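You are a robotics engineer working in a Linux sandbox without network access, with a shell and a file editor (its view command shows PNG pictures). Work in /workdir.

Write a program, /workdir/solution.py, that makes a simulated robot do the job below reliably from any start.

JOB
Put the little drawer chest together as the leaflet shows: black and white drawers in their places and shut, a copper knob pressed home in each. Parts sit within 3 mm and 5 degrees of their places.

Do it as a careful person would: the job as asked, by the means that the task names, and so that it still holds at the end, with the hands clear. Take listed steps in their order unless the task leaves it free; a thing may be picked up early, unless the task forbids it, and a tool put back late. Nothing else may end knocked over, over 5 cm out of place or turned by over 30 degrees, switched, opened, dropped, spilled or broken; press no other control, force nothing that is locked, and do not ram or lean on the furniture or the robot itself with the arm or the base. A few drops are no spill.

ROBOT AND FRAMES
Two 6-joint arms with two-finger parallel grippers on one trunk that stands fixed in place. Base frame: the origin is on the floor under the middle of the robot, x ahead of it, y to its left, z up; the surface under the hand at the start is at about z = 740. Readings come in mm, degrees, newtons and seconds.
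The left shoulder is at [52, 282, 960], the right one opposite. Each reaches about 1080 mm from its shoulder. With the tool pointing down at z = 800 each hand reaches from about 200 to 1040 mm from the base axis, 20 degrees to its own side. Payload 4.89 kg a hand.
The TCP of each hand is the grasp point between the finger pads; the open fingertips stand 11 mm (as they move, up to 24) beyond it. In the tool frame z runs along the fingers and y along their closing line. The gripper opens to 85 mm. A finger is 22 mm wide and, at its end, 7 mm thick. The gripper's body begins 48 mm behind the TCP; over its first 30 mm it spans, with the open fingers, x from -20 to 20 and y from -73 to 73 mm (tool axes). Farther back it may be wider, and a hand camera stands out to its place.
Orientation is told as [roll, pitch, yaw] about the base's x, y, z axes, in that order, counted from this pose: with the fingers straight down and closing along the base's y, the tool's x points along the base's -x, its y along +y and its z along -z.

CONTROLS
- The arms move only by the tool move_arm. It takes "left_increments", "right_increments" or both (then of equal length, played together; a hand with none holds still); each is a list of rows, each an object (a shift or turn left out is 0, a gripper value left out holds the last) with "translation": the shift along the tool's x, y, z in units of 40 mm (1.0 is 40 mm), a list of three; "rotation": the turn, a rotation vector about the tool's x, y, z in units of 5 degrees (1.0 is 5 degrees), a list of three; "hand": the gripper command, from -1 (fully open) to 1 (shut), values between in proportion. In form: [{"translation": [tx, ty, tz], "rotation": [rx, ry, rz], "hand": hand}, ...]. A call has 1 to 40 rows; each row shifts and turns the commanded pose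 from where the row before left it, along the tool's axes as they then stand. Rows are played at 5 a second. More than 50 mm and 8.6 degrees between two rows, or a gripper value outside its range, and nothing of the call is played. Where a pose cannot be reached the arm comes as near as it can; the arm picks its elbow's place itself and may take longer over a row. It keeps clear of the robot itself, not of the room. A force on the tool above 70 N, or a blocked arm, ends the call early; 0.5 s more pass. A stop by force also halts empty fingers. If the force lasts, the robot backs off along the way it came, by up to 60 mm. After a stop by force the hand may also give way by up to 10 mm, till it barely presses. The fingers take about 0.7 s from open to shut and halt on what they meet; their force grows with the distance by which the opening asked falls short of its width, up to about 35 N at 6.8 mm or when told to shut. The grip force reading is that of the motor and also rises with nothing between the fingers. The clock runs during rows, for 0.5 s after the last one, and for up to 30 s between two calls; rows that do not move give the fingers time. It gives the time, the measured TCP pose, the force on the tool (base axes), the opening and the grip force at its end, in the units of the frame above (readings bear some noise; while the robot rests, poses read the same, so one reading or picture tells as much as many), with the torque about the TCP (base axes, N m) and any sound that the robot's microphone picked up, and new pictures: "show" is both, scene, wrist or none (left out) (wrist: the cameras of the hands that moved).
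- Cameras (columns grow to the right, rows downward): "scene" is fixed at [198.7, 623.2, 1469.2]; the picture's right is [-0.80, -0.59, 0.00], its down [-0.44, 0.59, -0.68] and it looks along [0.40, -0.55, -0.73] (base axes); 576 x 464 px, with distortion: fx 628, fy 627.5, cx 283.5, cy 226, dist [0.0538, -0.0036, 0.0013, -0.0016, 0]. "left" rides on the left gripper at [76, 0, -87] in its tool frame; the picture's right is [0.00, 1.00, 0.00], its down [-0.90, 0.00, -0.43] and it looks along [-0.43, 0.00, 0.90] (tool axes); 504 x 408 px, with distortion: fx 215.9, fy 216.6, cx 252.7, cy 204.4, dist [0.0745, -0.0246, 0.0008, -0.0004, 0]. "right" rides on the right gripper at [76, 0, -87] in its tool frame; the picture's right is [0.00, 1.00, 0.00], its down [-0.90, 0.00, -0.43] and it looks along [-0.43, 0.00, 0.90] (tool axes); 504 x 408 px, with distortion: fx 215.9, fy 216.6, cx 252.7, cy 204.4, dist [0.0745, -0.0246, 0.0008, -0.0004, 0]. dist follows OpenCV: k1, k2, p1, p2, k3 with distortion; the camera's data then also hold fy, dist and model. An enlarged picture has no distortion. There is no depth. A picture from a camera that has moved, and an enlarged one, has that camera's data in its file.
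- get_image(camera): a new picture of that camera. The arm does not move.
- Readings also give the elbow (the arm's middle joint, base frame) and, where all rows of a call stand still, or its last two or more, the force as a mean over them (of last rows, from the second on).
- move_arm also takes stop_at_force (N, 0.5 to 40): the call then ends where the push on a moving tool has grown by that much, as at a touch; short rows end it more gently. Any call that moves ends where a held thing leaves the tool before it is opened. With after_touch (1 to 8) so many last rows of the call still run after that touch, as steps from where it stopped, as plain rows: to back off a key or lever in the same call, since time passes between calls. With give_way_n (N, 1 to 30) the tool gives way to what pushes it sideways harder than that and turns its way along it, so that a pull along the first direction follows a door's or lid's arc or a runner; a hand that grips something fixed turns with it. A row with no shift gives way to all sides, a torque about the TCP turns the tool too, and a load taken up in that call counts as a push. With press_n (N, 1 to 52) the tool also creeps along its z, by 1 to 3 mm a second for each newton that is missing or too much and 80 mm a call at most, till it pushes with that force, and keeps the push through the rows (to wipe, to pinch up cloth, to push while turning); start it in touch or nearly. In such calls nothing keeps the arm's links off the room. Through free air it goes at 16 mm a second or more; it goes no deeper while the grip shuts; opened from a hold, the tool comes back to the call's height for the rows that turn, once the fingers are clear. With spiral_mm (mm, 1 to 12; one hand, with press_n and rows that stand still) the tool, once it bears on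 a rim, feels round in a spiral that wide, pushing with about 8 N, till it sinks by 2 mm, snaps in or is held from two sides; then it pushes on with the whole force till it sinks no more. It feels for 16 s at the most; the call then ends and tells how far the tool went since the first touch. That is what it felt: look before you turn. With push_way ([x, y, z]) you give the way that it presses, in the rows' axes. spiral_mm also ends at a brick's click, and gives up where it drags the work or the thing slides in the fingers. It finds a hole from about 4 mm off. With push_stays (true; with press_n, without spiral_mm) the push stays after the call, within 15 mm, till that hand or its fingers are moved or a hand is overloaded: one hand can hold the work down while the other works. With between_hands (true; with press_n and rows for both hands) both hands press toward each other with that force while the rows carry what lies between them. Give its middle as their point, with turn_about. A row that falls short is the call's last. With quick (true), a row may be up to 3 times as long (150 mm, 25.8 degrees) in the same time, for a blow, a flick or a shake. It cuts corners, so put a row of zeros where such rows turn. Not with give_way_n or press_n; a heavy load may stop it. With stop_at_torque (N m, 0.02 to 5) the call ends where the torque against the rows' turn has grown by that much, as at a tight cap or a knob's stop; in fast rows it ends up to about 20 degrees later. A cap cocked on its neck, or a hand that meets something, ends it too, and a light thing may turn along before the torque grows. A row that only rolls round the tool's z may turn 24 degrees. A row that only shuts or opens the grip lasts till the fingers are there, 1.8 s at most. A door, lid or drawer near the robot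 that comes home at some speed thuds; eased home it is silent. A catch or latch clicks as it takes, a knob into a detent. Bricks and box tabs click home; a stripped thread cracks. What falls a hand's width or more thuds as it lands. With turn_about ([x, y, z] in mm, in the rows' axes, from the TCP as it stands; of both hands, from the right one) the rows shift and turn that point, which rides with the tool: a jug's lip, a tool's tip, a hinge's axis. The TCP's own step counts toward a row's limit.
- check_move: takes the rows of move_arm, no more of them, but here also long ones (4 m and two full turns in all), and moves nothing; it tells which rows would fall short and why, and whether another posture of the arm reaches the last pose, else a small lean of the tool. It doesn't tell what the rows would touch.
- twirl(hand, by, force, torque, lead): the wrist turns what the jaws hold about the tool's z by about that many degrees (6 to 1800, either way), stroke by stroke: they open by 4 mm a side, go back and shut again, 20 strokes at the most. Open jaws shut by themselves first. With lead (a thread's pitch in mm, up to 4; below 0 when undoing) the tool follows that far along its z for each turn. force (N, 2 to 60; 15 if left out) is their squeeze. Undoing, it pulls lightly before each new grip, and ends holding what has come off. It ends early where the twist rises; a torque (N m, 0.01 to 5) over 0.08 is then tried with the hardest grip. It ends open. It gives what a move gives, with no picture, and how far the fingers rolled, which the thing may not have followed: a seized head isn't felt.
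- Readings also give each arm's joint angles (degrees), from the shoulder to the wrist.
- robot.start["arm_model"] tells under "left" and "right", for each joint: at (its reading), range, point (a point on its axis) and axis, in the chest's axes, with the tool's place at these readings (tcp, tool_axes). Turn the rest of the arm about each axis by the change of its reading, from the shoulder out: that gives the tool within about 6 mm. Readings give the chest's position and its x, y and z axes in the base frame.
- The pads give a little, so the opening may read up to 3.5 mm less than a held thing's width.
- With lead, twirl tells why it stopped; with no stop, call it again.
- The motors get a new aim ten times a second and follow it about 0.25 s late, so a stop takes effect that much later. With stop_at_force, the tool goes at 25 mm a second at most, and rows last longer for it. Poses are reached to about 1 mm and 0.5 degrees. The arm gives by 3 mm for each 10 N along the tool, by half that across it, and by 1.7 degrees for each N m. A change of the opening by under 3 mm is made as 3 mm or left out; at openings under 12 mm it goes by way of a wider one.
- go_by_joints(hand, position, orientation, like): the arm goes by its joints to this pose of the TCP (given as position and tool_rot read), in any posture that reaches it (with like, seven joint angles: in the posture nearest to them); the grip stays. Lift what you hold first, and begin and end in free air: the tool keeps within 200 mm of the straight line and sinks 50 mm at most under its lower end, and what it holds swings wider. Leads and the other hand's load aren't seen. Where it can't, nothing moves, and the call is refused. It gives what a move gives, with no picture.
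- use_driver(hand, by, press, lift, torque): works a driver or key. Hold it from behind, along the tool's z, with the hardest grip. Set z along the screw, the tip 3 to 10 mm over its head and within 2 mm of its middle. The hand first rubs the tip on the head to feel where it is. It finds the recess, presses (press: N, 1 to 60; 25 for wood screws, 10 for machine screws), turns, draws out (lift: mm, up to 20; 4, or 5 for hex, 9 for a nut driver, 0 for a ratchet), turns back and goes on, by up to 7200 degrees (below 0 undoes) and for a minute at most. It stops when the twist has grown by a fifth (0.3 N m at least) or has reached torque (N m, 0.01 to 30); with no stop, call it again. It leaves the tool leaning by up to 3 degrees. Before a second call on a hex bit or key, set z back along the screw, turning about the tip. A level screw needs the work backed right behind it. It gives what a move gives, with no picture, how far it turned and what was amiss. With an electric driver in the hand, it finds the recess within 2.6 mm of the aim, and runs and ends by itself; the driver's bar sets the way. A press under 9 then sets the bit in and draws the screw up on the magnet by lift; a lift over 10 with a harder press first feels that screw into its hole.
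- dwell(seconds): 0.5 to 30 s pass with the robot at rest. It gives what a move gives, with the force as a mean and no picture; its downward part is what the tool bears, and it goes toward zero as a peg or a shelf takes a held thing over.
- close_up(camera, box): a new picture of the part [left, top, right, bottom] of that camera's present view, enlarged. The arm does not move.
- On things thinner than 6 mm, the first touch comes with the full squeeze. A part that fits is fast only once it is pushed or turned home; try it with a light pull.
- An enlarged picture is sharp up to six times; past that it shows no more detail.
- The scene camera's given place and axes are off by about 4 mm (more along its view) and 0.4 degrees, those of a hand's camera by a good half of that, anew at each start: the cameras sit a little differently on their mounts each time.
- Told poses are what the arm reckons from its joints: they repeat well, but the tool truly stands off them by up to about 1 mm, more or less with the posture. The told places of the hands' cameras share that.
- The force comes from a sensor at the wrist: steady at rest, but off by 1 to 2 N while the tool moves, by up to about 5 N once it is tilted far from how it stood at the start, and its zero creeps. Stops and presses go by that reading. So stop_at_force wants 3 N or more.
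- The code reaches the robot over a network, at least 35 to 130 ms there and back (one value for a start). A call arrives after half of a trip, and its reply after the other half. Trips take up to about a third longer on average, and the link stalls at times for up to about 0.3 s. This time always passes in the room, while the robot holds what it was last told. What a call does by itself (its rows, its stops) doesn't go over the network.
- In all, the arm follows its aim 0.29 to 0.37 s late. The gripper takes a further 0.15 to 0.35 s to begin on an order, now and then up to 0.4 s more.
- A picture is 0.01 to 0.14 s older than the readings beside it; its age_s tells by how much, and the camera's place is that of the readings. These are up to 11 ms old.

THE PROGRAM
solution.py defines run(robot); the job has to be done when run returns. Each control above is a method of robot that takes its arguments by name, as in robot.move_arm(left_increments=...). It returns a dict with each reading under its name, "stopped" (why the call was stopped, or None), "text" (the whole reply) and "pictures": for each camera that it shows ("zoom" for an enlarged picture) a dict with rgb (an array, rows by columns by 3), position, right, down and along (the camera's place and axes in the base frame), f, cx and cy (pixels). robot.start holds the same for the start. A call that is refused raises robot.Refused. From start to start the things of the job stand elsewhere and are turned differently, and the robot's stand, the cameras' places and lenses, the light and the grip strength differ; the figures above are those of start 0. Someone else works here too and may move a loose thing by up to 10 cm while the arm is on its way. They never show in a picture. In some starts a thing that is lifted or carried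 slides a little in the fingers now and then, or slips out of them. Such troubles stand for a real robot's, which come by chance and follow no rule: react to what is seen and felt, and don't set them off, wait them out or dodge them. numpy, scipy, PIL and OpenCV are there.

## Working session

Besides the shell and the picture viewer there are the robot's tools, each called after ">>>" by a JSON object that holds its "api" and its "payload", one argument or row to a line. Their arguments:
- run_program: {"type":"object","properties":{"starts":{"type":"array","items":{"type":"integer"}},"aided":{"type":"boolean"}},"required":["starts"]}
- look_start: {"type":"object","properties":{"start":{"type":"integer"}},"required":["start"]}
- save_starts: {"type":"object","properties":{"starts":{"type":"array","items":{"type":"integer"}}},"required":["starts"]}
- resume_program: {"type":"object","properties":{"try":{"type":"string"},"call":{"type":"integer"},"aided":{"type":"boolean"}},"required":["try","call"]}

Start 0 reads:
t: 0.0
left_position: [641.4, 254.0, 1063.4]
left_tool_rot: [0.0, 0.0, 0.0]
left_ft_force: [0.0, 0.0, 0.0]
left_wrist_torque: [0.0, 0.0, 0.0]
left_finger_gap: 85.3
left_finger_force: 0.0
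left_joint angles: [3.1, 14.1, 0.0, 85.8, 99.8, 90.0, 3.1]
left_elbow: [162.8, 406.9, 1372.0]
right_position: [544.0, -134.7, 1099.1]
right_tool_rot: [0.0, 0.0, 0.0]
right_ft_force: [0.0, 0.0, 0.0]
right_wrist_torque: [0.0, 0.0, 0.0]
right_finger_gap: 85.3
right_finger_force: 0.1
right_joint angles: [16.7, 7.5, 0.0, 88.3, 95.9, 90.0, 16.7]
right_elbow: [111.0, -397.0, 1381.0]
chest position: [-0.0, -0.2, 960.0]
chest axes: [[1.0, 0.0, 0.0], [0.0, 1.0, 0.0], [0.0, 0.0, 1.0]]
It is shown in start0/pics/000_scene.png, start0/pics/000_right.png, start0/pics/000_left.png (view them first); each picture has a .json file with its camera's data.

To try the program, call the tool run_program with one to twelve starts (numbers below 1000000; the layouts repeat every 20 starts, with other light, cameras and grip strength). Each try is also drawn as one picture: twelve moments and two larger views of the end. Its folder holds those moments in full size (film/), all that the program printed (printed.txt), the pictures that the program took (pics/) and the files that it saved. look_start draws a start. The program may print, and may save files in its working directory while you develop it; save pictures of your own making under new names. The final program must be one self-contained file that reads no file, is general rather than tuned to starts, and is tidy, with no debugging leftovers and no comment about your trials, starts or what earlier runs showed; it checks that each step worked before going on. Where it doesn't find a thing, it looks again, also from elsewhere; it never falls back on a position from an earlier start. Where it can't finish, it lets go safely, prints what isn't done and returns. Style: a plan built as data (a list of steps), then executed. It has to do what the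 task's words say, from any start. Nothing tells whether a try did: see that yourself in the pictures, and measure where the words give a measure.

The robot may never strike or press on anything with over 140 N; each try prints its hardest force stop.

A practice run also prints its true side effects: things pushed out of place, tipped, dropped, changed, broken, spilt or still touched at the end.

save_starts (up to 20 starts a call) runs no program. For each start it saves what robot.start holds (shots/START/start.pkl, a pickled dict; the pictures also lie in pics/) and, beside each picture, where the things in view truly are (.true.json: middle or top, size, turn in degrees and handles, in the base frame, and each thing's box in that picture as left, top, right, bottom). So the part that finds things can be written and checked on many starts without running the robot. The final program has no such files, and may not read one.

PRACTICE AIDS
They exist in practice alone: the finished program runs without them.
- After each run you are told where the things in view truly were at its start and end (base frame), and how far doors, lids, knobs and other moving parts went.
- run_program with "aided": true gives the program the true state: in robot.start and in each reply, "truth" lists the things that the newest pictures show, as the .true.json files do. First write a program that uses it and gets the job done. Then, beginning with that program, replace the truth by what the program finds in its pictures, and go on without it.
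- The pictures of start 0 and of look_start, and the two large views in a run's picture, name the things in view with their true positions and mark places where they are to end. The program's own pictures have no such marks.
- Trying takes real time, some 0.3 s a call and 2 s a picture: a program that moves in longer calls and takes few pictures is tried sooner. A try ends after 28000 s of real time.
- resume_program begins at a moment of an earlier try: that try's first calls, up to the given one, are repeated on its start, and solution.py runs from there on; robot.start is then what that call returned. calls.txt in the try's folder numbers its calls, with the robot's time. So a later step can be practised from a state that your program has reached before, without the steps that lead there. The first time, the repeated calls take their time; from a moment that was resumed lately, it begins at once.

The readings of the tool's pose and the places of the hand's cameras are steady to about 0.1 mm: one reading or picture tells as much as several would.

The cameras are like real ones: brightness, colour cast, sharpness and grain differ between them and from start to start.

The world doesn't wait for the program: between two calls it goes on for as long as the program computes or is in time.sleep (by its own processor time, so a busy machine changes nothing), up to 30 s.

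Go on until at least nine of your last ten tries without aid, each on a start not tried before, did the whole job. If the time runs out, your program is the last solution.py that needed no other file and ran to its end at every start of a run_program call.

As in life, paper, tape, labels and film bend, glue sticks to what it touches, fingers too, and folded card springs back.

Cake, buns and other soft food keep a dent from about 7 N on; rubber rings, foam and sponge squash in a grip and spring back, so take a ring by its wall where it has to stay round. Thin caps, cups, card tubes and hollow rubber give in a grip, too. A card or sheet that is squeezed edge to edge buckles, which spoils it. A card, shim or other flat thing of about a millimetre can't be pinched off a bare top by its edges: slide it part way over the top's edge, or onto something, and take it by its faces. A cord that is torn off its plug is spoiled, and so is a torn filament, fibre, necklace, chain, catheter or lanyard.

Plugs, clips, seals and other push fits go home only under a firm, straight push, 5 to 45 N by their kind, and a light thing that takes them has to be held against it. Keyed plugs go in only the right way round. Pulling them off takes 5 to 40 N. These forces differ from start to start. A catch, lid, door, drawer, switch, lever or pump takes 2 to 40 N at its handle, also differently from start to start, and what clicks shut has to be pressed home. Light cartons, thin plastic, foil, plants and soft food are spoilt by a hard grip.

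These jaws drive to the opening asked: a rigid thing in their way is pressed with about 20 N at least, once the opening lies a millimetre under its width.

```bash
cd /workdir; ls -laR . | head -50; cat start0/pics/*.json; nproc; python -V; pip list 2>/dev/null
```

```text
.:
total 16
drwxr-xr-x  4 agent agent 4096 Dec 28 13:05 .
drwxr-xr-x 22 root  root  4096 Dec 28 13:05 ..
drwxr-xr-x  2 agent agent 4096 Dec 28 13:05 pics
drwxr-xr-x  3 agent agent 4096 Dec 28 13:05 start0

./pics:
total 8
drwxr-xr-x 2 agent agent 4096 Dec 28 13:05 .
drwxr-xr-x 4 agent agent 4096 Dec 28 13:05 ..

./start0:
total 12
drwxr-xr-x 3 agent agent 4096 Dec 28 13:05 .
drwxr-xr-x 4 agent agent 4096 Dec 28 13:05 ..
drwxr-xr-x 2 agent agent 4096 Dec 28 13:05 pics

./start0/pics:
total 1056
drwxr-xr-x 2 agent agent   4096 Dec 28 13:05 .
drwxr-xr-x 3 agent agent   4096 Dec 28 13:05 ..
-rw-r--r-- 1 agent agent    271 Jan  1  1970 000_left.json
-rw-r--r-- 1 agent agent 303712 Jan  1  1970 000_left.png
-rw-r--r-- 1 agent agent    270 Jan  1  1970 000_right.json
-rw-r--r-- 1 agent agent 315614 Jan  1  1970 000_right.png
-rw-r--r-- 1 agent agent    275 Jan  1  1970 000_scene.json
-rw-r--r-- 1 agent agent 432636 Jan  1  1970 000_scene.png
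{"position": [565.3, 254.0, 1150.5], "right": [0.0002, 1.0, -0.0005], "down": [0.9026, -0.0, 0.4303], "along": [0.4303, -0.0006, -0.9026], "f": 215.9, "cx": 252.7, "cy": 204.4, "fy": 216.6, "dist": [0.0745, -0.0246, 0.0008, -0.0004, 0], "model": "radial", "age_s": 0.032}{"position": [468.3, -134.0, 1185.2], "right": [0.0, 1.0, -0.0003], "down": [0.9029, 0.0001, 0.4299], "along": [0.4299, -0.0002, -0.9029], "f": 215.9, "cx": 252.7, "cy": 204.4, "fy": 216.6, "dist": [0.0745, -0.0246, 0.0008, -0.0004, 0], "model": "radial", "age_s": 0.04}{"position": [198.7, 623.2, 1469.2], "right": [-0.8044, -0.5941, 0.0], "down": [-0.4361, 0.5904, -0.6791], "along": [0.4035, -0.5463, -0.734], "f": 628.0, "cx": 283.5, "cy": 226.0, "fy": 627.5, "dist": [0.0538, -0.0036, 0.0013, -0.0016, 0], "model": "radial", "age_s": 0.019}2
Python 3.13.15
```

View /workdir/start0/pics/000_scene.png

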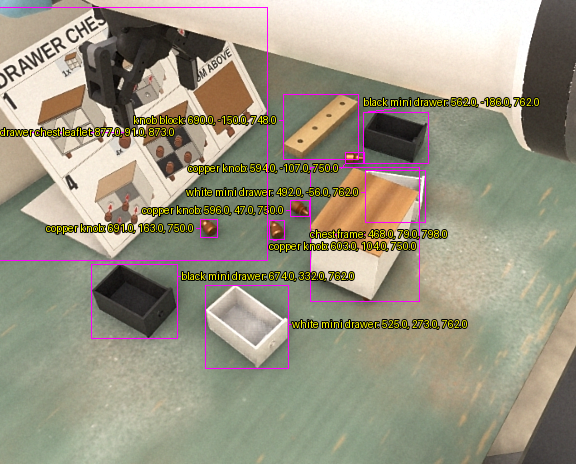

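View /workdir/start0/pics/000_right.png

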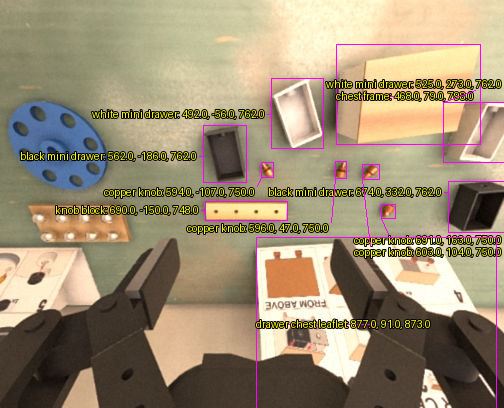

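View /workdir/start0/pics/000_left.png

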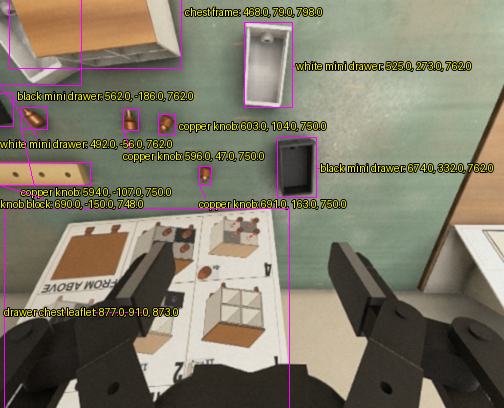

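>>> {"api": "save_starts", "payload": {
  "starts": [0,1,2,3,4,5,6,7,8,9,10,11,12,13,14,15,16,17,18,19]
}}

```text
shots/0: start.pkl, pics/000_scene.true.json, pics/000_right.true.json, pics/000_left.true.json
shots/1: start.pkl, pics/000_scene.true.json, pics/000_right.true.json, pics/000_left.true.json
shots/2: start.pkl, pics/000_scene.true.json, pics/000_right.true.json, pics/000_left.true.json
shots/3: start.pkl, pics/000_scene.true.json, pics/000_right.true.json, pics/000_left.true.json
shots/4: start.pkl, pics/000_scene.true.json, pics/000_right.true.json, pics/000_left.true.json
shots/5: start.pkl, pics/000_scene.true.json, pics/000_right.true.json, pics/000_left.true.json
shots/6: start.pkl, pics/000_scene.true.json, pics/000_right.true.json, pics/000_left.true.json
shots/7: start.pkl, pics/000_scene.true.json, pics/000_right.true.json, pics/000_left.true.json
shots/8: start.pkl, pics/000_scene.true.json, pics/000_right.true.json, pics/000_left.true.json
shots/9: start.pkl, pics/000_scene.true.json, pics/000_right.true.json, pics/000_left.true.json
shots/10: start.pkl, pics/000_scene.true.json, pics/000_right.true.json, pics/000_left.true.json
shots/11: start.pkl, pics/000_scene.true.json, pics/000_right.true.json, pics/000_left.true.json
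shots/12: start.pkl, pics/000_scene.true.json, pics/000_right.true.json, pics/000_left.true.json
shots/13: start.pkl, pics/000_scene.true.json, pics/000_right.true.json, pics/000_left.true.json
shots/14: start.pkl, pics/000_scene.true.json, pics/000_right.true.json, pics/000_left.true.json
shots/15: start.pkl, pics/000_scene.true.json, pics/000_right.true.json, pics/000_left.true.json
shots/16: start.pkl, pics/000_scene.true.json, pics/000_right.true.json, pics/000_left.true.json
shots/17: start.pkl, pics/000_scene.true.json, pics/000_right.true.json, pics/000_left.true.json
shots/18: start.pkl, pics/000_scene.true.json, pics/000_right.true.json, pics/000_left.true.json
shots/19: start.pkl, pics/000_scene.true.json, pics/000_right.true.json, pics/000_left.true.json
```

>>> {"api": "look_start", "payload": {
  "start": 1
}}

```text
t: 0.0
left_position: [530.4, 181.7, 1042.3]
left_tool_rot: [0.0, 0.0, 0.1]
left_ft_force: [0.0, 0.0, 0.0]
left_wrist_torque: [0.0, 0.0, 0.0]
left_finger_gap: 85.2
left_finger_force: 0.1
left_joint angles: [12.2, 4.2, 0.0, 100.6, 104.8, 90.0, 12.3]
left_elbow: [89.0, 407.1, 1384.1]
right_position: [643.8, -363.0, 1093.1]
right_tool_rot: [-0.2, -0.2, 0.1]
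right_ft_force: [0.0, 0.0, 0.0]
right_wrist_torque: [0.0, 0.0, 0.0]
right_finger_gap: 85.2
right_finger_force: 0.1
right_joint angles: [-7.6, 10.9, 0.0, 85.3, 96.4, 90.2, -7.7]
right_elbow: [140.9, -424.0, 1377.1]
chest position: [-0.1, -0.1, 959.9]
chest axes: [[1.0, 0.0004, 0.0], [-0.0004, 1.0, 0.0], [0.0, 0.0, 1.0]]
pictures: runs/002_start1/pics/000_scene.png, runs/002_start1/pics/000_right.png, runs/002_start1/pics/000_left.png
```

```bash
cd /workdir; ls shots/0 shots/0/pics; cat shots/0/pics/000_scene.true.json; echo; cat shots/0/pics/000_right.true.json; python -c "
import pickle
d=pickle.load(open('shots/0/start.pkl','rb'))
for k,v in d.items():
    if k!='pictures': print(k,v)
for k,v in d['pictures'].items(): print(k,{a:(b if a!='rgb' else b.shape) for a,b in v.items()})
import cv2,scipy,numpy;print(cv2.__version__,scipy.__version__,numpy.__version__)
"
```

```text
shots/0:
pics
start.pkl

shots/0/pics:
000_left.json
000_left.png
000_left.true.json
000_right.json
000_right.png
000_right.true.json
000_scene.json
000_scene.png
000_scene.true.json
{"time_s": 0.0, "things": [{"name": "chest frame", "centre": [468.0, 79.0, 798.0], "size": [134.0, 101.0, 116.0], "yaw": 97.0, "tilt": 0, "foot_top_z": [740.0, 856.0], "box": [310, 167, 419, 301]}, {"name": "black mini drawer", "centre": [674.0, 332.0, 762.0], "size": [60.0, 45.0, 94.0], "yaw": -85.0, "tilt": 90, "foot_top_z": [740.0, 784.0], "box": [91, 264, 177, 338]}, {"name": "white mini drawer", "centre": [525.0, 273.0, 762.0], "size": [60.0, 45.0, 94.0], "yaw": -94.0, "tilt": 90, "foot_top_z": [740.0, 784.0], "box": [205, 285, 288, 368]}, {"name": "white mini drawer", "centre": [492.0, -56.0, 762.0], "size": [60.0, 45.0, 94.0], "yaw": -66.0, "tilt": 90, "foot_top_z": [740.0, 784.0], "box": [365, 170, 425, 222]},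 {"name": "black mini drawer", "centre": [562.0, -186.0, 762.0], "size": [60.0, 45.0, 94.0], "yaw": -80.0, "tilt": 90, "foot_top_z": [740.0, 784.0], "box": [363, 112, 428, 163]}, {"name": "copper knob", "centre": [596.0, 47.0, 750.0], "size": [20.0, 20.0, 31.0], "yaw": 173.0, "tilt": 90, "foot_top_z": [740.0, 760.0], "box": [290, 200, 309, 216]}, {"name": "copper knob", "centre": [594.0, -107.0, 750.0], "size": [20.0, 20.0, 31.0], "yaw": -146.0, "tilt": 90, "foot_top_z": [740.0, 760.0], "box": [345, 152, 364, 163]}, {"name": "copper knob", "centre": [691.0, 163.0, 750.0], "size": [20.0, 20.0, 31.0], "yaw": -15.0, "tilt": 90, "foot_top_z": [740.0, 760.0], "box": [200, 219, 217, 237]}, {"name": "copper knob", "centre": [603.0, 104.0, 750.0], "size": [20.0, 20.0, 31.0], "yaw": -36.0, "tilt": 90, "foot_top_z": [740.0, 760.0], "box": [269, 220, 284, 239]}, {"name": "drawer chest leaflet", "centre": [877.0, 91.0, 873.0], "size": [420.0, 193.0, 265.0], "yaw": -85.0, "tilt": 0, "foot_top_z": [740.0, 1005.0], "box": [-20, 7, 267, 260]}, {"name": "knob block", "centre": [690.0, -150.0, 748.0], "size": [180.0, 40.0, 16.0], "yaw": -90.0, "tilt": 0, "foot_top_z": [740.0, 756.0], "box": [283, 94, 358, 159]}]}
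{"time_s": 0.0, "things": [{"name": "chest frame", "centre": [468.0, 79.0, 798.0], "size": [134.0, 101.0, 116.0], "yaw": 97.0, "tilt": 0, "foot_top_z": [740.0, 856.0], "box": [336, 44, 480, 144]}, {"name": "black mini drawer", "centre": [674.0, 332.0, 762.0], "size": [60.0, 45.0, 94.0], "yaw": -85.0, "tilt": 90, "foot_top_z": [740.0, 784.0], "box": [448, 181, 508, 232]}, {"name": "white mini drawer", "centre": [525.0, 273.0, 762.0], "size": [60.0, 45.0, 94.0], "yaw": -94.0, "tilt": 90, "foot_top_z": [740.0, 784.0], "box": [443, 102, 508, 162]}, {"name": "white mini drawer", "centre": [492.0, -56.0, 762.0], "size": [60.0, 45.0, 94.0], "yaw": -66.0, "tilt": 90, "foot_top_z": [740.0, 784.0], "box": [271, 78, 323, 148]}, {"name": "black mini drawer", "centre": [562.0, -186.0, 762.0], "size": [60.0, 45.0, 94.0], "yaw": -80.0, "tilt": 90, "foot_top_z": [740.0, 784.0], "box": [203, 125, 246, 182]}, {"name": "copper knob", "centre": [596.0, 47.0, 750.0], "size": [20.0, 20.0, 31.0], "yaw": 173.0, "tilt": 90, "foot_top_z": [740.0, 760.0], "box": [335, 161, 346, 178]}, {"name": "copper knob", "centre": [594.0, -107.0, 750.0], "size": [20.0, 20.0, 31.0], "yaw": -146.0, "tilt": 90, "foot_top_z": [740.0, 760.0], "box": [261, 162, 273, 177]}, {"name": "copper knob", "centre": [691.0, 163.0, 750.0], "size": [20.0, 20.0, 31.0], "yaw": -15.0, "tilt": 90, "foot_top_z": [740.0, 760.0], "box": [381, 204, 395, 218]}, {"name": "copper knob", "centre": [603.0, 104.0, 750.0], "size": [20.0, 20.0, 31.0], "yaw": -36.0, "tilt": 90, "foot_top_z": [740.0, 760.0], "box": [362, 164, 379, 179]}, {"name": "drawer chest leaflet", "centre": [877.0, 91.0, 873.0], "size": [420.0, 193.0, 265.0], "yaw": -85.0, "tilt": 0, "foot_top_z": [740.0, 1005.0], "box": [256, 237, 496, 412]}, {"name": "knob block", "centre":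 [690.0, -150.0, 748.0], "size": [180.0, 40.0, 16.0], "yaw": -90.0, "tilt": 0, "foot_top_z": [740.0, 756.0], "box": [205, 201, 287, 220]}]}stopped None
text t: 0.0
left_position: [641.4, 254.0, 1063.4]
left_tool_rot: [0.0, 0.0, 0.0]
left_ft_force: [0.0, 0.0, 0.0]
left_wrist_torque: [0.0, 0.0, 0.0]
left_finger_gap: 85.3
left_finger_force: 0.0
left_joint angles: [3.1, 14.1, 0.0, 85.8, 99.8, 90.0, 3.1]
left_elbow: [162.8, 406.9, 1372.0]
right_position: [544.0, -134.7, 1099.1]
right_tool_rot: [0.0, 0.0, 0.0]
right_ft_force: [0.0, 0.0, 0.0]
right_wrist_torque: [0.0, 0.0, 0.0]
right_finger_gap: 85.3
right_finger_force: 0.1
right_joint angles: [16.7, 7.5, 0.0, 88.3, 95.9, 90.0, 16.7]
right_elbow: [111.0, -397.0, 1381.0]
chest position: [-0.0, -0.2, 960.0]
chest axes: [[1.0, 0.0, 0.0], [0.0, 1.0, 0.0], [0.0, 0.0, 1.0]]
t 0.0
left_position [641.4, 254.0, 1063.4]
left_tool_rot [0.0, 0.0, 0.0]
left_ft_force [0.0, 0.0, 0.0]
left_wrist_torque [0.0, 0.0, 0.0]
left_finger_gap 85.3
left_finger_force 0.0
left_joint angles [3.1, 14.1, 0.0, 85.8, 99.8, 90.0, 3.1]
left_elbow [162.8, 406.9, 1372.0]
right_position [544.0, -134.7, 1099.1]
right_tool_rot [0.0, 0.0, 0.0]
right_ft_force [0.0, 0.0, 0.0]
right_wrist_torque [0.0, 0.0, 0.0]
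right_finger_gap 85.3
right_finger_force 0.1
right_joint angles [16.7, 7.5, 0.0, 88.3, 95.9, 90.0, 16.7]
right_elbow [111.0, -397.0, 1381.0]
chest position [-0.0, -0.2, 960.0]
chest axes [[1.0, 0.0, 0.0], [0.0, 1.0, 0.0], [0.0, 0.0, 1.0]]
arm_model {'left': {'at': [3.13, 14.06, 0.0, 85.76, 99.84, 90.01, 3.12], 'range': [[-170.0, 170.0], [-95.0, 112.0], [0.0, 0.0], [2.0, 164.0], [-66.0, 273.0], [-170.0, 170.0], [-175.0, 175.0]], 'point': [[60.0, 420.0, 0.0], [52.5, 282.2, 0.0], [52.5, 282.2, 0.0], [162.8, 407.4, 412.3], [548.4, 386.3, 345.4], [541.5, 259.5, 345.4], [641.4, 254.0, 245.4]], 'axis': [[0.0, 0.0, -1.0], [0.0546, 0.9985, 0.0], [0.0, 0.0, 0.0], [0.0546, 0.9985, 0.0], [-0.0546, -0.9985, 0.0], [0.9985, -0.0546, 0.0003], [-0.0003, -0.0001, 1.0]], 'slides': [False, False, False, False, False, False, False], 'tcp': [641.4, 254.0, 103.4], 'tool_axes': [[-1.0, 0.0001, -0.0003], [0.0001, 1.0, 0.0001], [0.0003, 0.0001, -1.0]]}, 'right': {'at': [16.73, 7.54, 0.0, 88.35, 95.87, 89.99, 16.72], 'range': [[-170.0, 170.0], [-95.0, 112.0], [0.0, 0.0], [2.0, 164.0], [-66.0, 273.0], [-170.0, 170.0], [-175.0, 175.0]], 'point': [[60.0, -420.0, 0.0], [20.3, -287.8, 0.0], [20.3, -287.8, 0.0], [111.4, -397.3, 421.3], [484.8, -285.0, 381.1], [448.3, -163.4, 381.1], [544.0, -134.6, 281.1]], 'axis': [[0.0, 0.0, 1.0], [-0.2878, 0.9577, 0.0], [0.0, 0.0, 0.0], [-0.2878, 0.9577, 0.0], [0.2878, -0.9577, 0.0], [-0.9577, -0.2878, 0.0002], [-0.0003, 0.0001, -1.0]], 'slides': [False, False, False, False, False, False, False], 'tcp': [544.0, -134.6, 139.1], 'tool_axes': [[-1.0, -0.0001, 0.0003], [-0.0001, 1.0, 0.0001], [-0.0003, 0.0001, -1.0]]}}
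scene {'position': array([ 198.7,  623.2, 1469.2]), 'right': array([-0.8044, -0.5941,  0.    ]), 'down': array([-0.4361,  0.5904, -0.6791]), 'along': array([ 0.4035, -0.5463, -0.734 ]), 'f': 628.0, 'cx': 283.5, 'cy': 226.0, 'fy': 627.5, 'dist': array([ 0.0538, -0.0036,  0.0013, -0.0016,  0.    ]), 'model': 'radial', 'age_s': 0.019, 'rgb': (464, 576, 3)}
right {'position': array([ 468.3, -134. , 1185.2]), 'right': array([ 0.e+00,  1.e+00, -3.e-04]), 'down': array([9.029e-01, 1.000e-04, 4.299e-01]), 'along': array([ 4.299e-01, -2.000e-04, -9.029e-01]), 'f': 215.9, 'cx': 252.7, 'cy': 204.4, 'fy': 216.6, 'dist': array([ 0.0745, -0.0246,  0.0008, -0.0004,  0.    ]), 'model': 'radial', 'age_s': 0.04, 'rgb': (408, 504, 3)}
left {'position': array([ 565.3,  254. , 1150.5]), 'right': array([ 2.e-04,  1.e+00, -5.e-04]), 'down': array([ 0.9026, -0.    ,  0.4303]), 'along': array([ 4.303e-01, -6.000e-04, -9.026e-01]), 'f': 215.9, 'cx': 252.7, 'cy': 204.4, 'fy': 216.6, 'dist': array([ 0.0745, -0.0246,  0.0008, -0.0004,  0.    ]), 'model': 'radial', 'age_s': 0.032, 'rgb': (408, 504, 3)}
4.12.0 1.16.1 2.3.5
```

```bash
cd /workdir; mkdir -p v; python -c "
from PIL import Image
for g in range(4):
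    W=Image.new('RGB',(576*3,464*2))
    for i in range(5):
        W.paste(Image.open(f'shots/{g*5+i}/pics/000_scene.png'),(576*(i%3),464*(i//3)))
    W.save(f'v/sc{g}.png')
"
```

```text
(no output)
```

View /workdir/v/sc0.png

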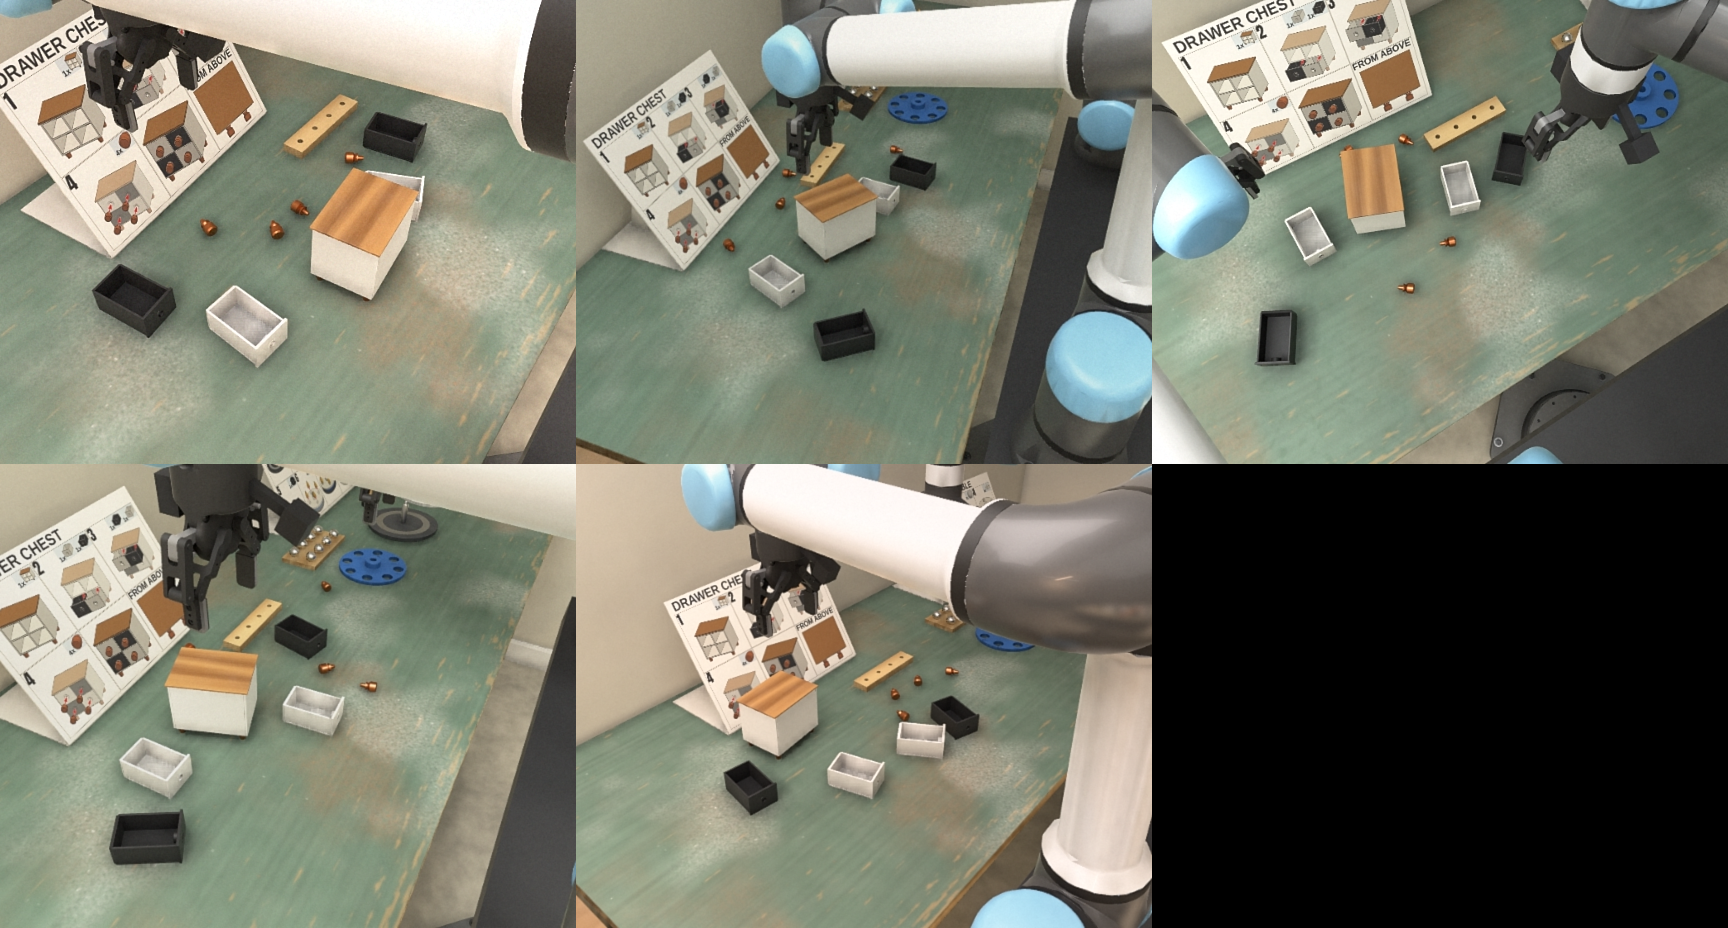

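```bash
cd /workdir; cat > truth.py <<'E'
import json,glob,pickle
def things(s):
    out=[]
    for c in ['scene','left','right']:
        for t in json.load(open(f'shots/{s}/pics/000_{c}.true.json'))['things']:
            if not any(o['name']==t['name'] and o['centre']==t['centre'] for o in out): out.append(t)
    return sorted(out,key=lambda t:t['name'])
if __name__=='__main__':
  for s in range(20):
    d=pickle.load(open(f'shots/{s}/start.pkl','rb'))
    print('==',s,d['left_position'],d['right_position'],d['chest position'],d['pictures']['scene']['position'])
    for t in things(s): print('  ',t['name'][:14].ljust(14),[int(x) for x in t['centre']],[int(x) for x in t['size']],int(t['yaw']),t['tilt'],{k:v for k,v in t.items() if k not in('name','centre','size','yaw','tilt','box','foot_top_z')} or '')
E
python truth.py
```

```text
== 0 [641.4, 254.0, 1063.4] [544.0, -134.7, 1099.1] [-0.0, -0.2, 960.0] [ 198.7  623.2 1469.2]
   black mini dra [674, 332, 762] [60, 45, 94] -85 90 
   black mini dra [562, -186, 762] [60, 45, 94] -80 90 
   chest frame    [468, 79, 798] [134, 101, 116] 97 0 
   copper knob    [596, 47, 750] [20, 20, 31] 173 90 
   copper knob    [594, -107, 750] [20, 20, 31] -146 90 
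   copper knob    [691, 163, 750] [20, 20, 31] -15 90 
   copper knob    [603, 104, 750] [20, 20, 31] -36 90 
   drawer chest l [877, 91, 873] [420, 193, 265] -85 0 
   knob block     [690, -150, 748] [180, 40, 16] -90 0 
   white mini dra [525, 273, 762] [60, 45, 94] -94 90 
   white mini dra [492, -56, 762] [60, 45, 94] -66 90 
== 1 [530.4, 181.7, 1042.3] [643.8, -363.0, 1093.1] [-0.1, -0.1, 959.9] [ 158.4  964.6 1593.9]
   ball cage      [560, -560, 752] [166, 166, 24] -80 0 
   black mini dra [438, 297, 762] [60, 45, 94] -52 90 
   black mini dra [474, -227, 762] [60, 45, 94] -97 90 
   chest frame    [554, 46, 798] [134, 101, 116] 58 0 
   copper knob    [747, 150, 750] [20, 20, 31] 143 90 
   copper knob    [543, -321, 750] [20, 20, 31] -179 90 
   copper knob    [715, -22, 750] [20, 20, 31] -83 90 
   copper knob    [748, -131, 750] [20, 20, 31] -173 90 
   knob block     [690, -200, 748] [180, 40, 16] -90 0 
   steel ball     [702, -501, 762] [25, 25, 25] 90 0 
   steel ball     [748, -501, 762] [25, 25, 25] 90 0 
   steel ball     [702, -547, 762] [25, 25, 25] 90 0 
   steel ball     [748, -547, 762] [25, 25, 25] 90 0 
   steel ball     [702, -593, 762] [25, 25, 25] 90 0 
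   white mini dra [609, 215, 762] [60, 45, 94] -112 90 
   white mini dra [525, -106, 762] [60, 45, 94] -96 90 
== 2 [639.6, 411.1, 1098.5] [474.2, -18.1, 1144.5] [0.1, -0.1, 959.9] [ 279.   303.9 1750.1]
   black mini dra [534, 479, 762] [60, 45, 94] -119 90 
   black mini dra [618, -84, 762] [60, 45, 94] -133 90 
   chest frame    [679, 195, 798] [134, 101, 116] 158 0 
   copper knob    [534, 119, 750] [20, 20, 31] 70 90 
   copper knob    [497, 234, 750] [20, 20, 31] 54 90 
   copper knob    [768, 76, 750] [20, 20, 31] -150 90 
   copper knob    [809, 198, 750] [20, 20, 31] 98 90 
   white mini dra [679, 342, 762] [60, 45, 94] -90 90 
   white mini dra [617, 41, 762] [60, 45, 94] -107 90 
== 3 [500.7, 251.8, 1142.6] [508.1, -238.5, 1045.7] [0.2, 0.1, 960.0] [ 223.   660.3 1459.7]
   black mini dra [597, 336, 762] [60, 45, 94] -59 90 
   black mini dra [627, -195, 762] [60, 45, 94] -103 90 
   chest frame    [655, 74, 798] [134, 101, 116] 20 0 
   copper knob    [671, -414, 750] [20, 20, 31] -38 90 
   copper knob    [540, -141, 750] [20, 20, 31] -132 90 
   copper knob    [802, -59, 750] [20, 20, 31] 157 90 
   copper knob    [449, -129, 750] [20, 20, 31] 15 90 
   knob block     [740, -200, 748] [180, 40, 16] -90 0 
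   white mini dra [669, 227, 762] [60, 45, 94] -89 90 
   white mini dra [508, -9, 762] [60, 45, 94] -85 90 
== 4 [566.8, 250.9, 1133.2] [647.8, -257.3, 1057.0] [-0.2, -0.0, 960.1] [ -64.3  811.8 1575.7]
   ball cage      [610, -560, 752] [166, 166, 24] -80 0 
   black mini dra [664, 290, 762] [60, 45, 94] -99 90 
   black mini dra [500, -142, 762] [60, 45, 94] -108 90 
   chest frame    [746, 135, 798] [134, 101, 116] 96 0 
   copper knob    [654, -220, 750] [20, 20, 31] -50 90 
   copper knob    [660, -139, 750] [20, 20, 31] -38 90 
   copper knob    [613, -304, 750] [20, 20, 31] -153 90 
   copper knob    [597, -86, 750] [20, 20, 31] -8 90 
   drawer chest l [935, -3, 873] [420, 193, 265] -88 0 
   knob block     [740, -200, 748] [180, 40, 16] -90 0 
   steel ball     [752, -501, 762] [25, 25, 25] 90 0 
   steel ball     [798, -501, 762] [25, 25, 25] 90 0 
   steel ball     [752, -547, 762] [25, 25, 25] 90 0 
   steel ball     [798, -547, 762] [25, 25, 25] 90 0 
   white mini dra [537, 136, 762] [60, 45, 94] -73 90 
   white mini dra [505, -30, 762] [60, 45, 94] -58 90 
== 5 [499.2, 255.0, 1106.8] [544.8, -132.3, 1082.0] [-0.0, -0.1, 959.9] [ 307.4  870.1 1483.7]
   ball cage      [610, -410, 752] [166, 166, 24] -80 0 
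   black mini dra [628, 473, 762] [60, 45, 94] -53 90 
   black mini dra [648, -113, 762] [60, 45, 94] -115 90 
   chest frame    [608, 144, 798] [134, 101, 116] -6 0 
   copper knob    [720, 236, 750] [20, 20, 31] -158 90 
   copper knob    [741, 97, 750] [20, 20, 31] 100 90 
   copper knob    [836, -203, 750] [20, 20, 31] 128 90 
   copper knob    [535, -2, 750] [20, 20, 31] -120 90 
   knob block     [740, -50, 748] [180, 40, 16] -90 0 
   steel ball     [752, -351, 762] [25, 25, 25] 90 0 
   white mini dra [605, 346, 762] [60, 45, 94] -111 90 
   white mini dra [618, 18, 762] [60, 45, 94] -98 90 
== 6 [545.0, 131.8, 1096.4] [641.2, -400.8, 1041.4] [0.1, 0.0, 960.3] [ 126.6 -405.  1696.5]
   ball cage      [560, -610, 752] [166, 166, 24] -80 0 
   black mini dra [521, 291, 762] [60, 45, 94] -102 90 
   black mini dra [511, -273, 762] [60, 45, 94] -90 90 
   chest frame    [459, -32, 798] [134, 101, 116] 88 0 
   copper knob    [549, -380, 750] [20, 20, 31] 130 90 
   copper knob    [745, -338, 750] [20, 20, 31] 30 90 
   copper knob    [738, -243, 750] [20, 20, 31] 99 90 
   copper knob    [756, -155, 750] [20, 20, 31] 145 90 
   knob block     [690, -250, 748] [180, 40, 16] -90 0 
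   steel ball     [702, -551, 762] [25, 25, 25] 90 0 
   steel ball     [748, -551, 762] [25, 25, 25] 90 0 
   steel ball     [702, -597, 762] [25, 25, 25] 90 0 
   steel ball     [748, -597, 762] [25, 25, 25] 90 0 
   steel ball     [702, -643, 762] [25, 25, 25] 90 0 
   white mini dra [625, 10, 762] [60, 45, 94] -57 90 
   white mini dra [451, -168, 762] [60, 45, 94] -72 90 
== 7 [512.8, 226.3, 1139.2] [525.8, -194.4, 1048.2] [0.1, -0.2, 960.0] [ 209.1  696.3 1520.7]
   ball cage      [660, -410, 752] [166, 166, 24] -80 0 
   black mini dra [587, 472, 762] [60, 45, 94] -49 90 
   black mini dra [699, -89, 762] [60, 45, 94] -89 90 
   chest frame    [776, 164, 798] [134, 101, 116] 138 0 
   copper knob    [662, 115, 750] [20, 20, 31] -1 90 
   copper knob    [604, -172, 750] [20, 20, 31] 149 90 
   copper knob    [840, -90, 750] [20, 20, 31] 75 90 
   copper knob    [485, 63, 750] [20, 20, 31] 65 90 
   knob block     [790, -50, 748] [180, 40, 16] -90 0 
   steel ball     [802, -351, 762] [25, 25, 25] 90 0 
   steel ball     [802, -397, 762] [25, 25, 25] 90 0 
   white mini dra [777, 319, 762] [60, 45, 94] -60 90 
   white mini dra [660, 7, 762] [60, 45, 94] -87 90 
== 8 [572.8, 250.4, 1095.1] [570.1, -243.2, 1103.8] [0.1, 0.0, 960.1] [  36.2 1274.1 1885.7]
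   ball cage      [610, -510, 752] [166, 166, 24] -80 0 
   black mini dra [717, 373, 762] [60, 45, 94] -67 90 
   black mini dra [610, -103, 762] [60, 45, 94] -131 90 
   chest frame    [530, 92, 798] [134, 101, 116] 121 0 
   copper knob    [784, 202, 750] [20, 20, 31] -157 90 
   copper knob    [657, 108, 750] [20, 20, 31] 13 90 
   copper knob    [778, 14, 750] [20, 20, 31] -153 90 
   copper knob    [624, -264, 750] [20, 20, 31] 139 90 
   knob block     [740, -150, 748] [180, 40, 16] -90 0 
   steel ball     [752, -451, 762] [25, 25, 25] 90 0 
   white mini dra [601, 250, 762] [60, 45, 94] -102 90 
   white mini dra [675, -2, 762] [60, 45, 94] -90 90 
== 9 [624.2, 271.5, 1043.6] [567.3, -261.4, 1113.7] [-0.3, 0.1, 959.9] [ 124.   629.4 1383.6]
   black mini dra [472, 312, 762] [60, 45, 94] -74 90 
   black mini dra [466, -164, 762] [60, 45, 94] -84 90 
   chest frame    [688, 121, 798] [134, 101, 116] 91 0 
   copper knob    [552, 29, 750] [20, 20, 31] -58 90 
   copper knob    [751, -62, 750] [20, 20, 31] -38 90 
   copper knob    [639, -22, 750] [20, 20, 31] -174 90 
   copper knob    [466, -52, 750] [20, 20, 31] 107 90 
   drawer chest l [889, 33, 873] [420, 193, 265] -92 0 
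   knob block     [690, -200, 748] [180, 40, 16] -90 0 
   steel ball     [702, -501, 762] [25, 25, 25] 90 0 
   white mini dra [462, 158, 762] [60, 45, 94] -72 90 
   white mini dra [592, -152, 762] [60, 45, 94] -89 90 
== 10 [576.8, 310.8, 1106.3] [557.7, -269.0, 1140.9] [0.1, -0.0, 959.9] [ 378.1  113.9 1768.4]
   black mini dra [610, 327, 762] [60, 45, 94] -102 90 
   black mini dra [577, -221, 762] [60, 45, 94] -74 90 
   chest frame    [684, 148, 798] [134, 101, 116] -179 0 
   copper knob    [342, -44, 750] [20, 20, 31] 122 90 
   copper knob    [664, -52, 750] [20, 20, 31] -106 90 
   copper knob    [731, 55, 750] [20, 20, 31] -34 90 
   copper knob    [754, -135, 750] [20, 20, 31] -70 90 
   knob block     [690, -200, 748] [180, 40, 16] -90 0 
   white mini dra [490, 194, 762] [60, 45, 94] -85 90 
   white mini dra [482, -33, 762] [60, 45, 94] -105 90 
== 11 [492.5, 267.6, 1115.0] [538.8, -155.9, 1143.8] [0.0, 0.1, 960.0] [ 322.7   19.7 1892.4]
   black mini dra [565, 371, 762] [60, 45, 94] -123 90 
   black mini dra [432, -111, 762] [60, 45, 94] -92 90 
   chest frame    [618, 79, 798] [134, 101, 116] 127 0 
   copper knob    [461, 78, 750] [20, 20, 31] -153 90 
   copper knob    [787, -251, 750] [20, 20, 31] -37 90 
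   copper knob    [745, 1, 750] [20, 20, 31] 47 90 
   copper knob    [692, 204, 750] [20, 20, 31] -134 90 
   knob block     [690, -150, 748] [180, 40, 16] -90 0 
   white mini dra [475, 238, 762] [60, 45, 94] -98 90 
   white mini dra [557, -68, 762] [60, 45, 94] -90 90 
== 12 [581.3, 294.3, 1127.9] [533.0, -173.3, 1058.8] [-0.0, 0.1, 959.9] [ 138.8  797.3 1421.6]
   black mini dra [668, 358, 762] [60, 45, 94] -68 90 
   black mini dra [419, -96, 762] [60, 45, 94] -60 90 
   chest frame    [604, 79, 798] [134, 101, 116] -29 0 
   copper knob    [611, -172, 750] [20, 20, 31] -117 90 
   copper knob    [718, 98, 750] [20, 20, 31] -101 90 
   copper knob    [728, -277, 750] [20, 20, 31] -59 90 
   copper knob    [520, -190, 750] [20, 20, 31] -141 90 
   drawer chest l [864, 11, 873] [420, 193, 265] -89 0 
   knob block     [690, -150, 748] [180, 40, 16] -90 0 
   steel ball     [702, -451, 762] [25, 25, 25] 90 0 
   white mini dra [602, 208, 762] [60, 45, 94] -89 90 
   white mini dra [588, -70, 762] [60, 45, 94] -77 90 
== 13 [601.2, 284.8, 1076.5] [484.5, -282.1, 1103.4] [-0.1, 0.2, 960.0] [ 211.6 1019.5 1729. ]
   ball cage      [560, -510, 752] [166, 166, 24] -80 0 
   black mini dra [489, 388, 762] [60, 45, 94] -120 90 
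   black mini dra [506, -181, 762] [60, 45, 94] -84 90 
   chest frame    [624, 99, 798] [134, 101, 116] -165 0 
   copper knob    [754, -152, 750] [20, 20, 31] -88 90 
   copper knob    [611, -206, 750] [20, 20, 31] -130 90 
   copper knob    [749, -19, 750] [20, 20, 31] 130 90 
   copper knob    [715, -273, 750] [20, 20, 31] 163 90 
   drawer chest l [893, 93, 873] [420, 193, 265] -91 0 
   knob block     [690, -150, 748] [180, 40, 16] -90 0 
   steel ball     [702, -451, 762] [25, 25, 25] 90 0 
   white mini dra [554, 267, 762] [60, 45, 94] -83 90 
   white mini dra [587, -65, 762] [60, 45, 94] -114 90 
== 14 [600.9, 189.3, 1116.5] [527.0, -190.6, 1070.3] [-0.1, -0.0, 959.8] [ 134.4  781.3 1449.7]
   ball cage      [610, -460, 752] [166, 166, 24] -80 0 
   black mini dra [527, 429, 762] [60, 45, 94] -72 90 
   black mini dra [502, -142, 762] [60, 45, 94] -119 90 
   chest frame    [681, 117, 798] [134, 101, 116] 72 0 
   copper knob    [788, 46, 750] [20, 20, 31] -75 90 
   copper knob    [678, -65, 750] [20, 20, 31] -166 90 
   copper knob    [831, -163, 750] [20, 20, 31] 163 90 
   copper knob    [512, -225, 750] [20, 20, 31] -116 90 
   drawer chest l [939, 140, 873] [420, 193, 265] -90 0 
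   knob block     [740, -100, 748] [180, 40, 16] -90 0 
   steel ball     [752, -401, 762] [25, 25, 25] 90 0 
   white mini dra [469, 178, 762] [60, 45, 94] -121 90 
   white mini dra [545, -6, 762] [60, 45, 94] -88 90 
== 15 [590.0, 446.7, 1117.4] [551.1, -102.1, 1057.2] [0.0, -0.0, 960.0] [ 296.8  344.9 1750.1]
   ball cage      [610, -410, 752] [166, 166, 24] -80 0 
   black mini dra [661, 500, 762] [60, 45, 94] -96 90 
   black mini dra [542, -100, 762] [60, 45, 94] -101 90 
   chest frame    [530, 153, 798] [134, 101, 116] 3 0 
   copper knob    [635, -65, 750] [20, 20, 31] -50 90 
   copper knob    [703, 278, 750] [20, 20, 31] 87 90 
   copper knob    [675, 199, 750] [20, 20, 31] -32 90 
   copper knob    [778, 79, 750] [20, 20, 31] -158 90 
   knob block     [740, -50, 748] [180, 40, 16] -90 0 
   steel ball     [752, -351, 762] [25, 25, 25] 90 0 
   white mini dra [542, 355, 762] [60, 45, 94] -61 90 
   white mini dra [559, 11, 762] [60, 45, 94] -94 90 
== 16 [549.9, 378.0, 1071.3] [551.9, -97.3, 1067.7] [-0.1, -0.1, 960.0] [ 321.2 -939.3 1538.6]
   black mini dra [675, 376, 762] [60, 45, 94] -112 90 
   black mini dra [545, -211, 762] [60, 45, 94] -112 90 
   chest frame    [684, 211, 798] [134, 101, 116] -81 0 
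   copper knob    [410, -34, 750] [20, 20, 31] -169 90 
   copper knob    [536, 18, 750] [20, 20, 31] 166 90 
   copper knob    [643, 8, 750] [20, 20, 31] -57 90 
   copper knob    [574, 85, 750] [20, 20, 31] -81 90 
   drawer chest l [880, 64, 873] [420, 193, 265] -86 0 
   knob block     [690, -150, 748] [180, 40, 16] -90 0 
   white mini dra [550, 235, 762] [60, 45, 94] -119 90 
   white mini dra [573, -96, 762] [60, 45, 94] -96 90 
== 17 [502.2, 410.9, 1131.5] [474.2, -18.9, 1124.3] [-0.1, -0.0, 959.9] [ 302.3  182.8 1791.2]
   black mini dra [562, 486, 762] [60, 45, 94] -123 90 
   black mini dra [480, -29, 762] [60, 45, 94] -101 90 
   chest frame    [674, 208, 798] [134, 101, 116] -87 0 
   copper knob    [582, 93, 750] [20, 20, 31] 58 90 
   copper knob    [440, 230, 750] [20, 20, 31] 25 90 
   copper knob    [476, -121, 750] [20, 20, 31] 40 90 
   copper knob    [649, 97, 750] [20, 20, 31] -147 90 
   white mini dra [639, 361, 762] [60, 45, 94] -96 90 
   white mini dra [632, 20, 762] [60, 45, 94] -88 90 
== 18 [597.8, 367.8, 1041.6] [670.3, -232.8, 1048.1] [-0.1, 0.3, 959.9] [ 189.1 -319.8 1635.2]
   ball cage      [610, -460, 752] [166, 166, 24] -80 0 
   black mini dra [489, 320, 762] [60, 45, 94] -92 90 
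   black mini dra [561, -42, 762] [60, 45, 94] -78 90 
   chest frame    [732, 203, 798] [134, 101, 116] 98 0 
   copper knob    [624, 153, 750] [20, 20, 31] 96 90 
   copper knob    [727, 92, 750] [20, 20, 31] -110 90 
   copper knob    [646, 46, 750] [20, 20, 31] -139 90 
   copper knob    [613, -179, 750] [20, 20, 31] 19 90 
   knob block     [740, -100, 748] [180, 40, 16] -90 0 
   steel ball     [752, -401, 762] [25, 25, 25] 90 0 
   steel ball     [798, -401, 762] [25, 25, 25] 90 0 
   steel ball     [752, -447, 762] [25, 25, 25] 90 0 
   steel ball     [798, -447, 762] [25, 25, 25] 90 0 
   steel ball     [752, -493, 762] [25, 25, 25] 90 0 
   white mini dra [541, 196, 762] [60, 45, 94] -80 90 
   white mini dra [526, 92, 762] [60, 45, 94] -71 90 
== 19 [483.5, 283.1, 1150.4] [627.3, -161.5, 1056.8] [-0.0, 0.0, 960.0] [ 120.3 -308.6 1627.8]
   black mini dra [547, 348, 762] [60, 45, 94] -69 90 
   black mini dra [568, -203, 762] [60, 45, 94] -84 90 
   chest frame    [571, 98, 798] [134, 101, 116] -77 0 
   copper knob    [722, -18, 750] [20, 20, 31] 60 90 
   copper knob    [746, -151, 750] [20, 20, 31] 67 90 
   copper knob    [469, 114, 750] [20, 20, 31] -120 90 
   copper knob    [681, 163, 750] [20, 20, 31] -18 90 
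   drawer chest l [889, 90, 873] [420, 193, 265] -90 0 
   knob block     [690, -150, 748] [180, 40, 16] -90 0 
   steel ball     [702, -451, 762] [25, 25, 25] 90 0 
   steel ball     [748, -451, 762] [25, 25, 25] 90 0 
   white mini dra [453, 224, 762] [60, 45, 94] -95 90 
   white mini dra [497, -90, 762] [60, 45, 94] -90 90 
```

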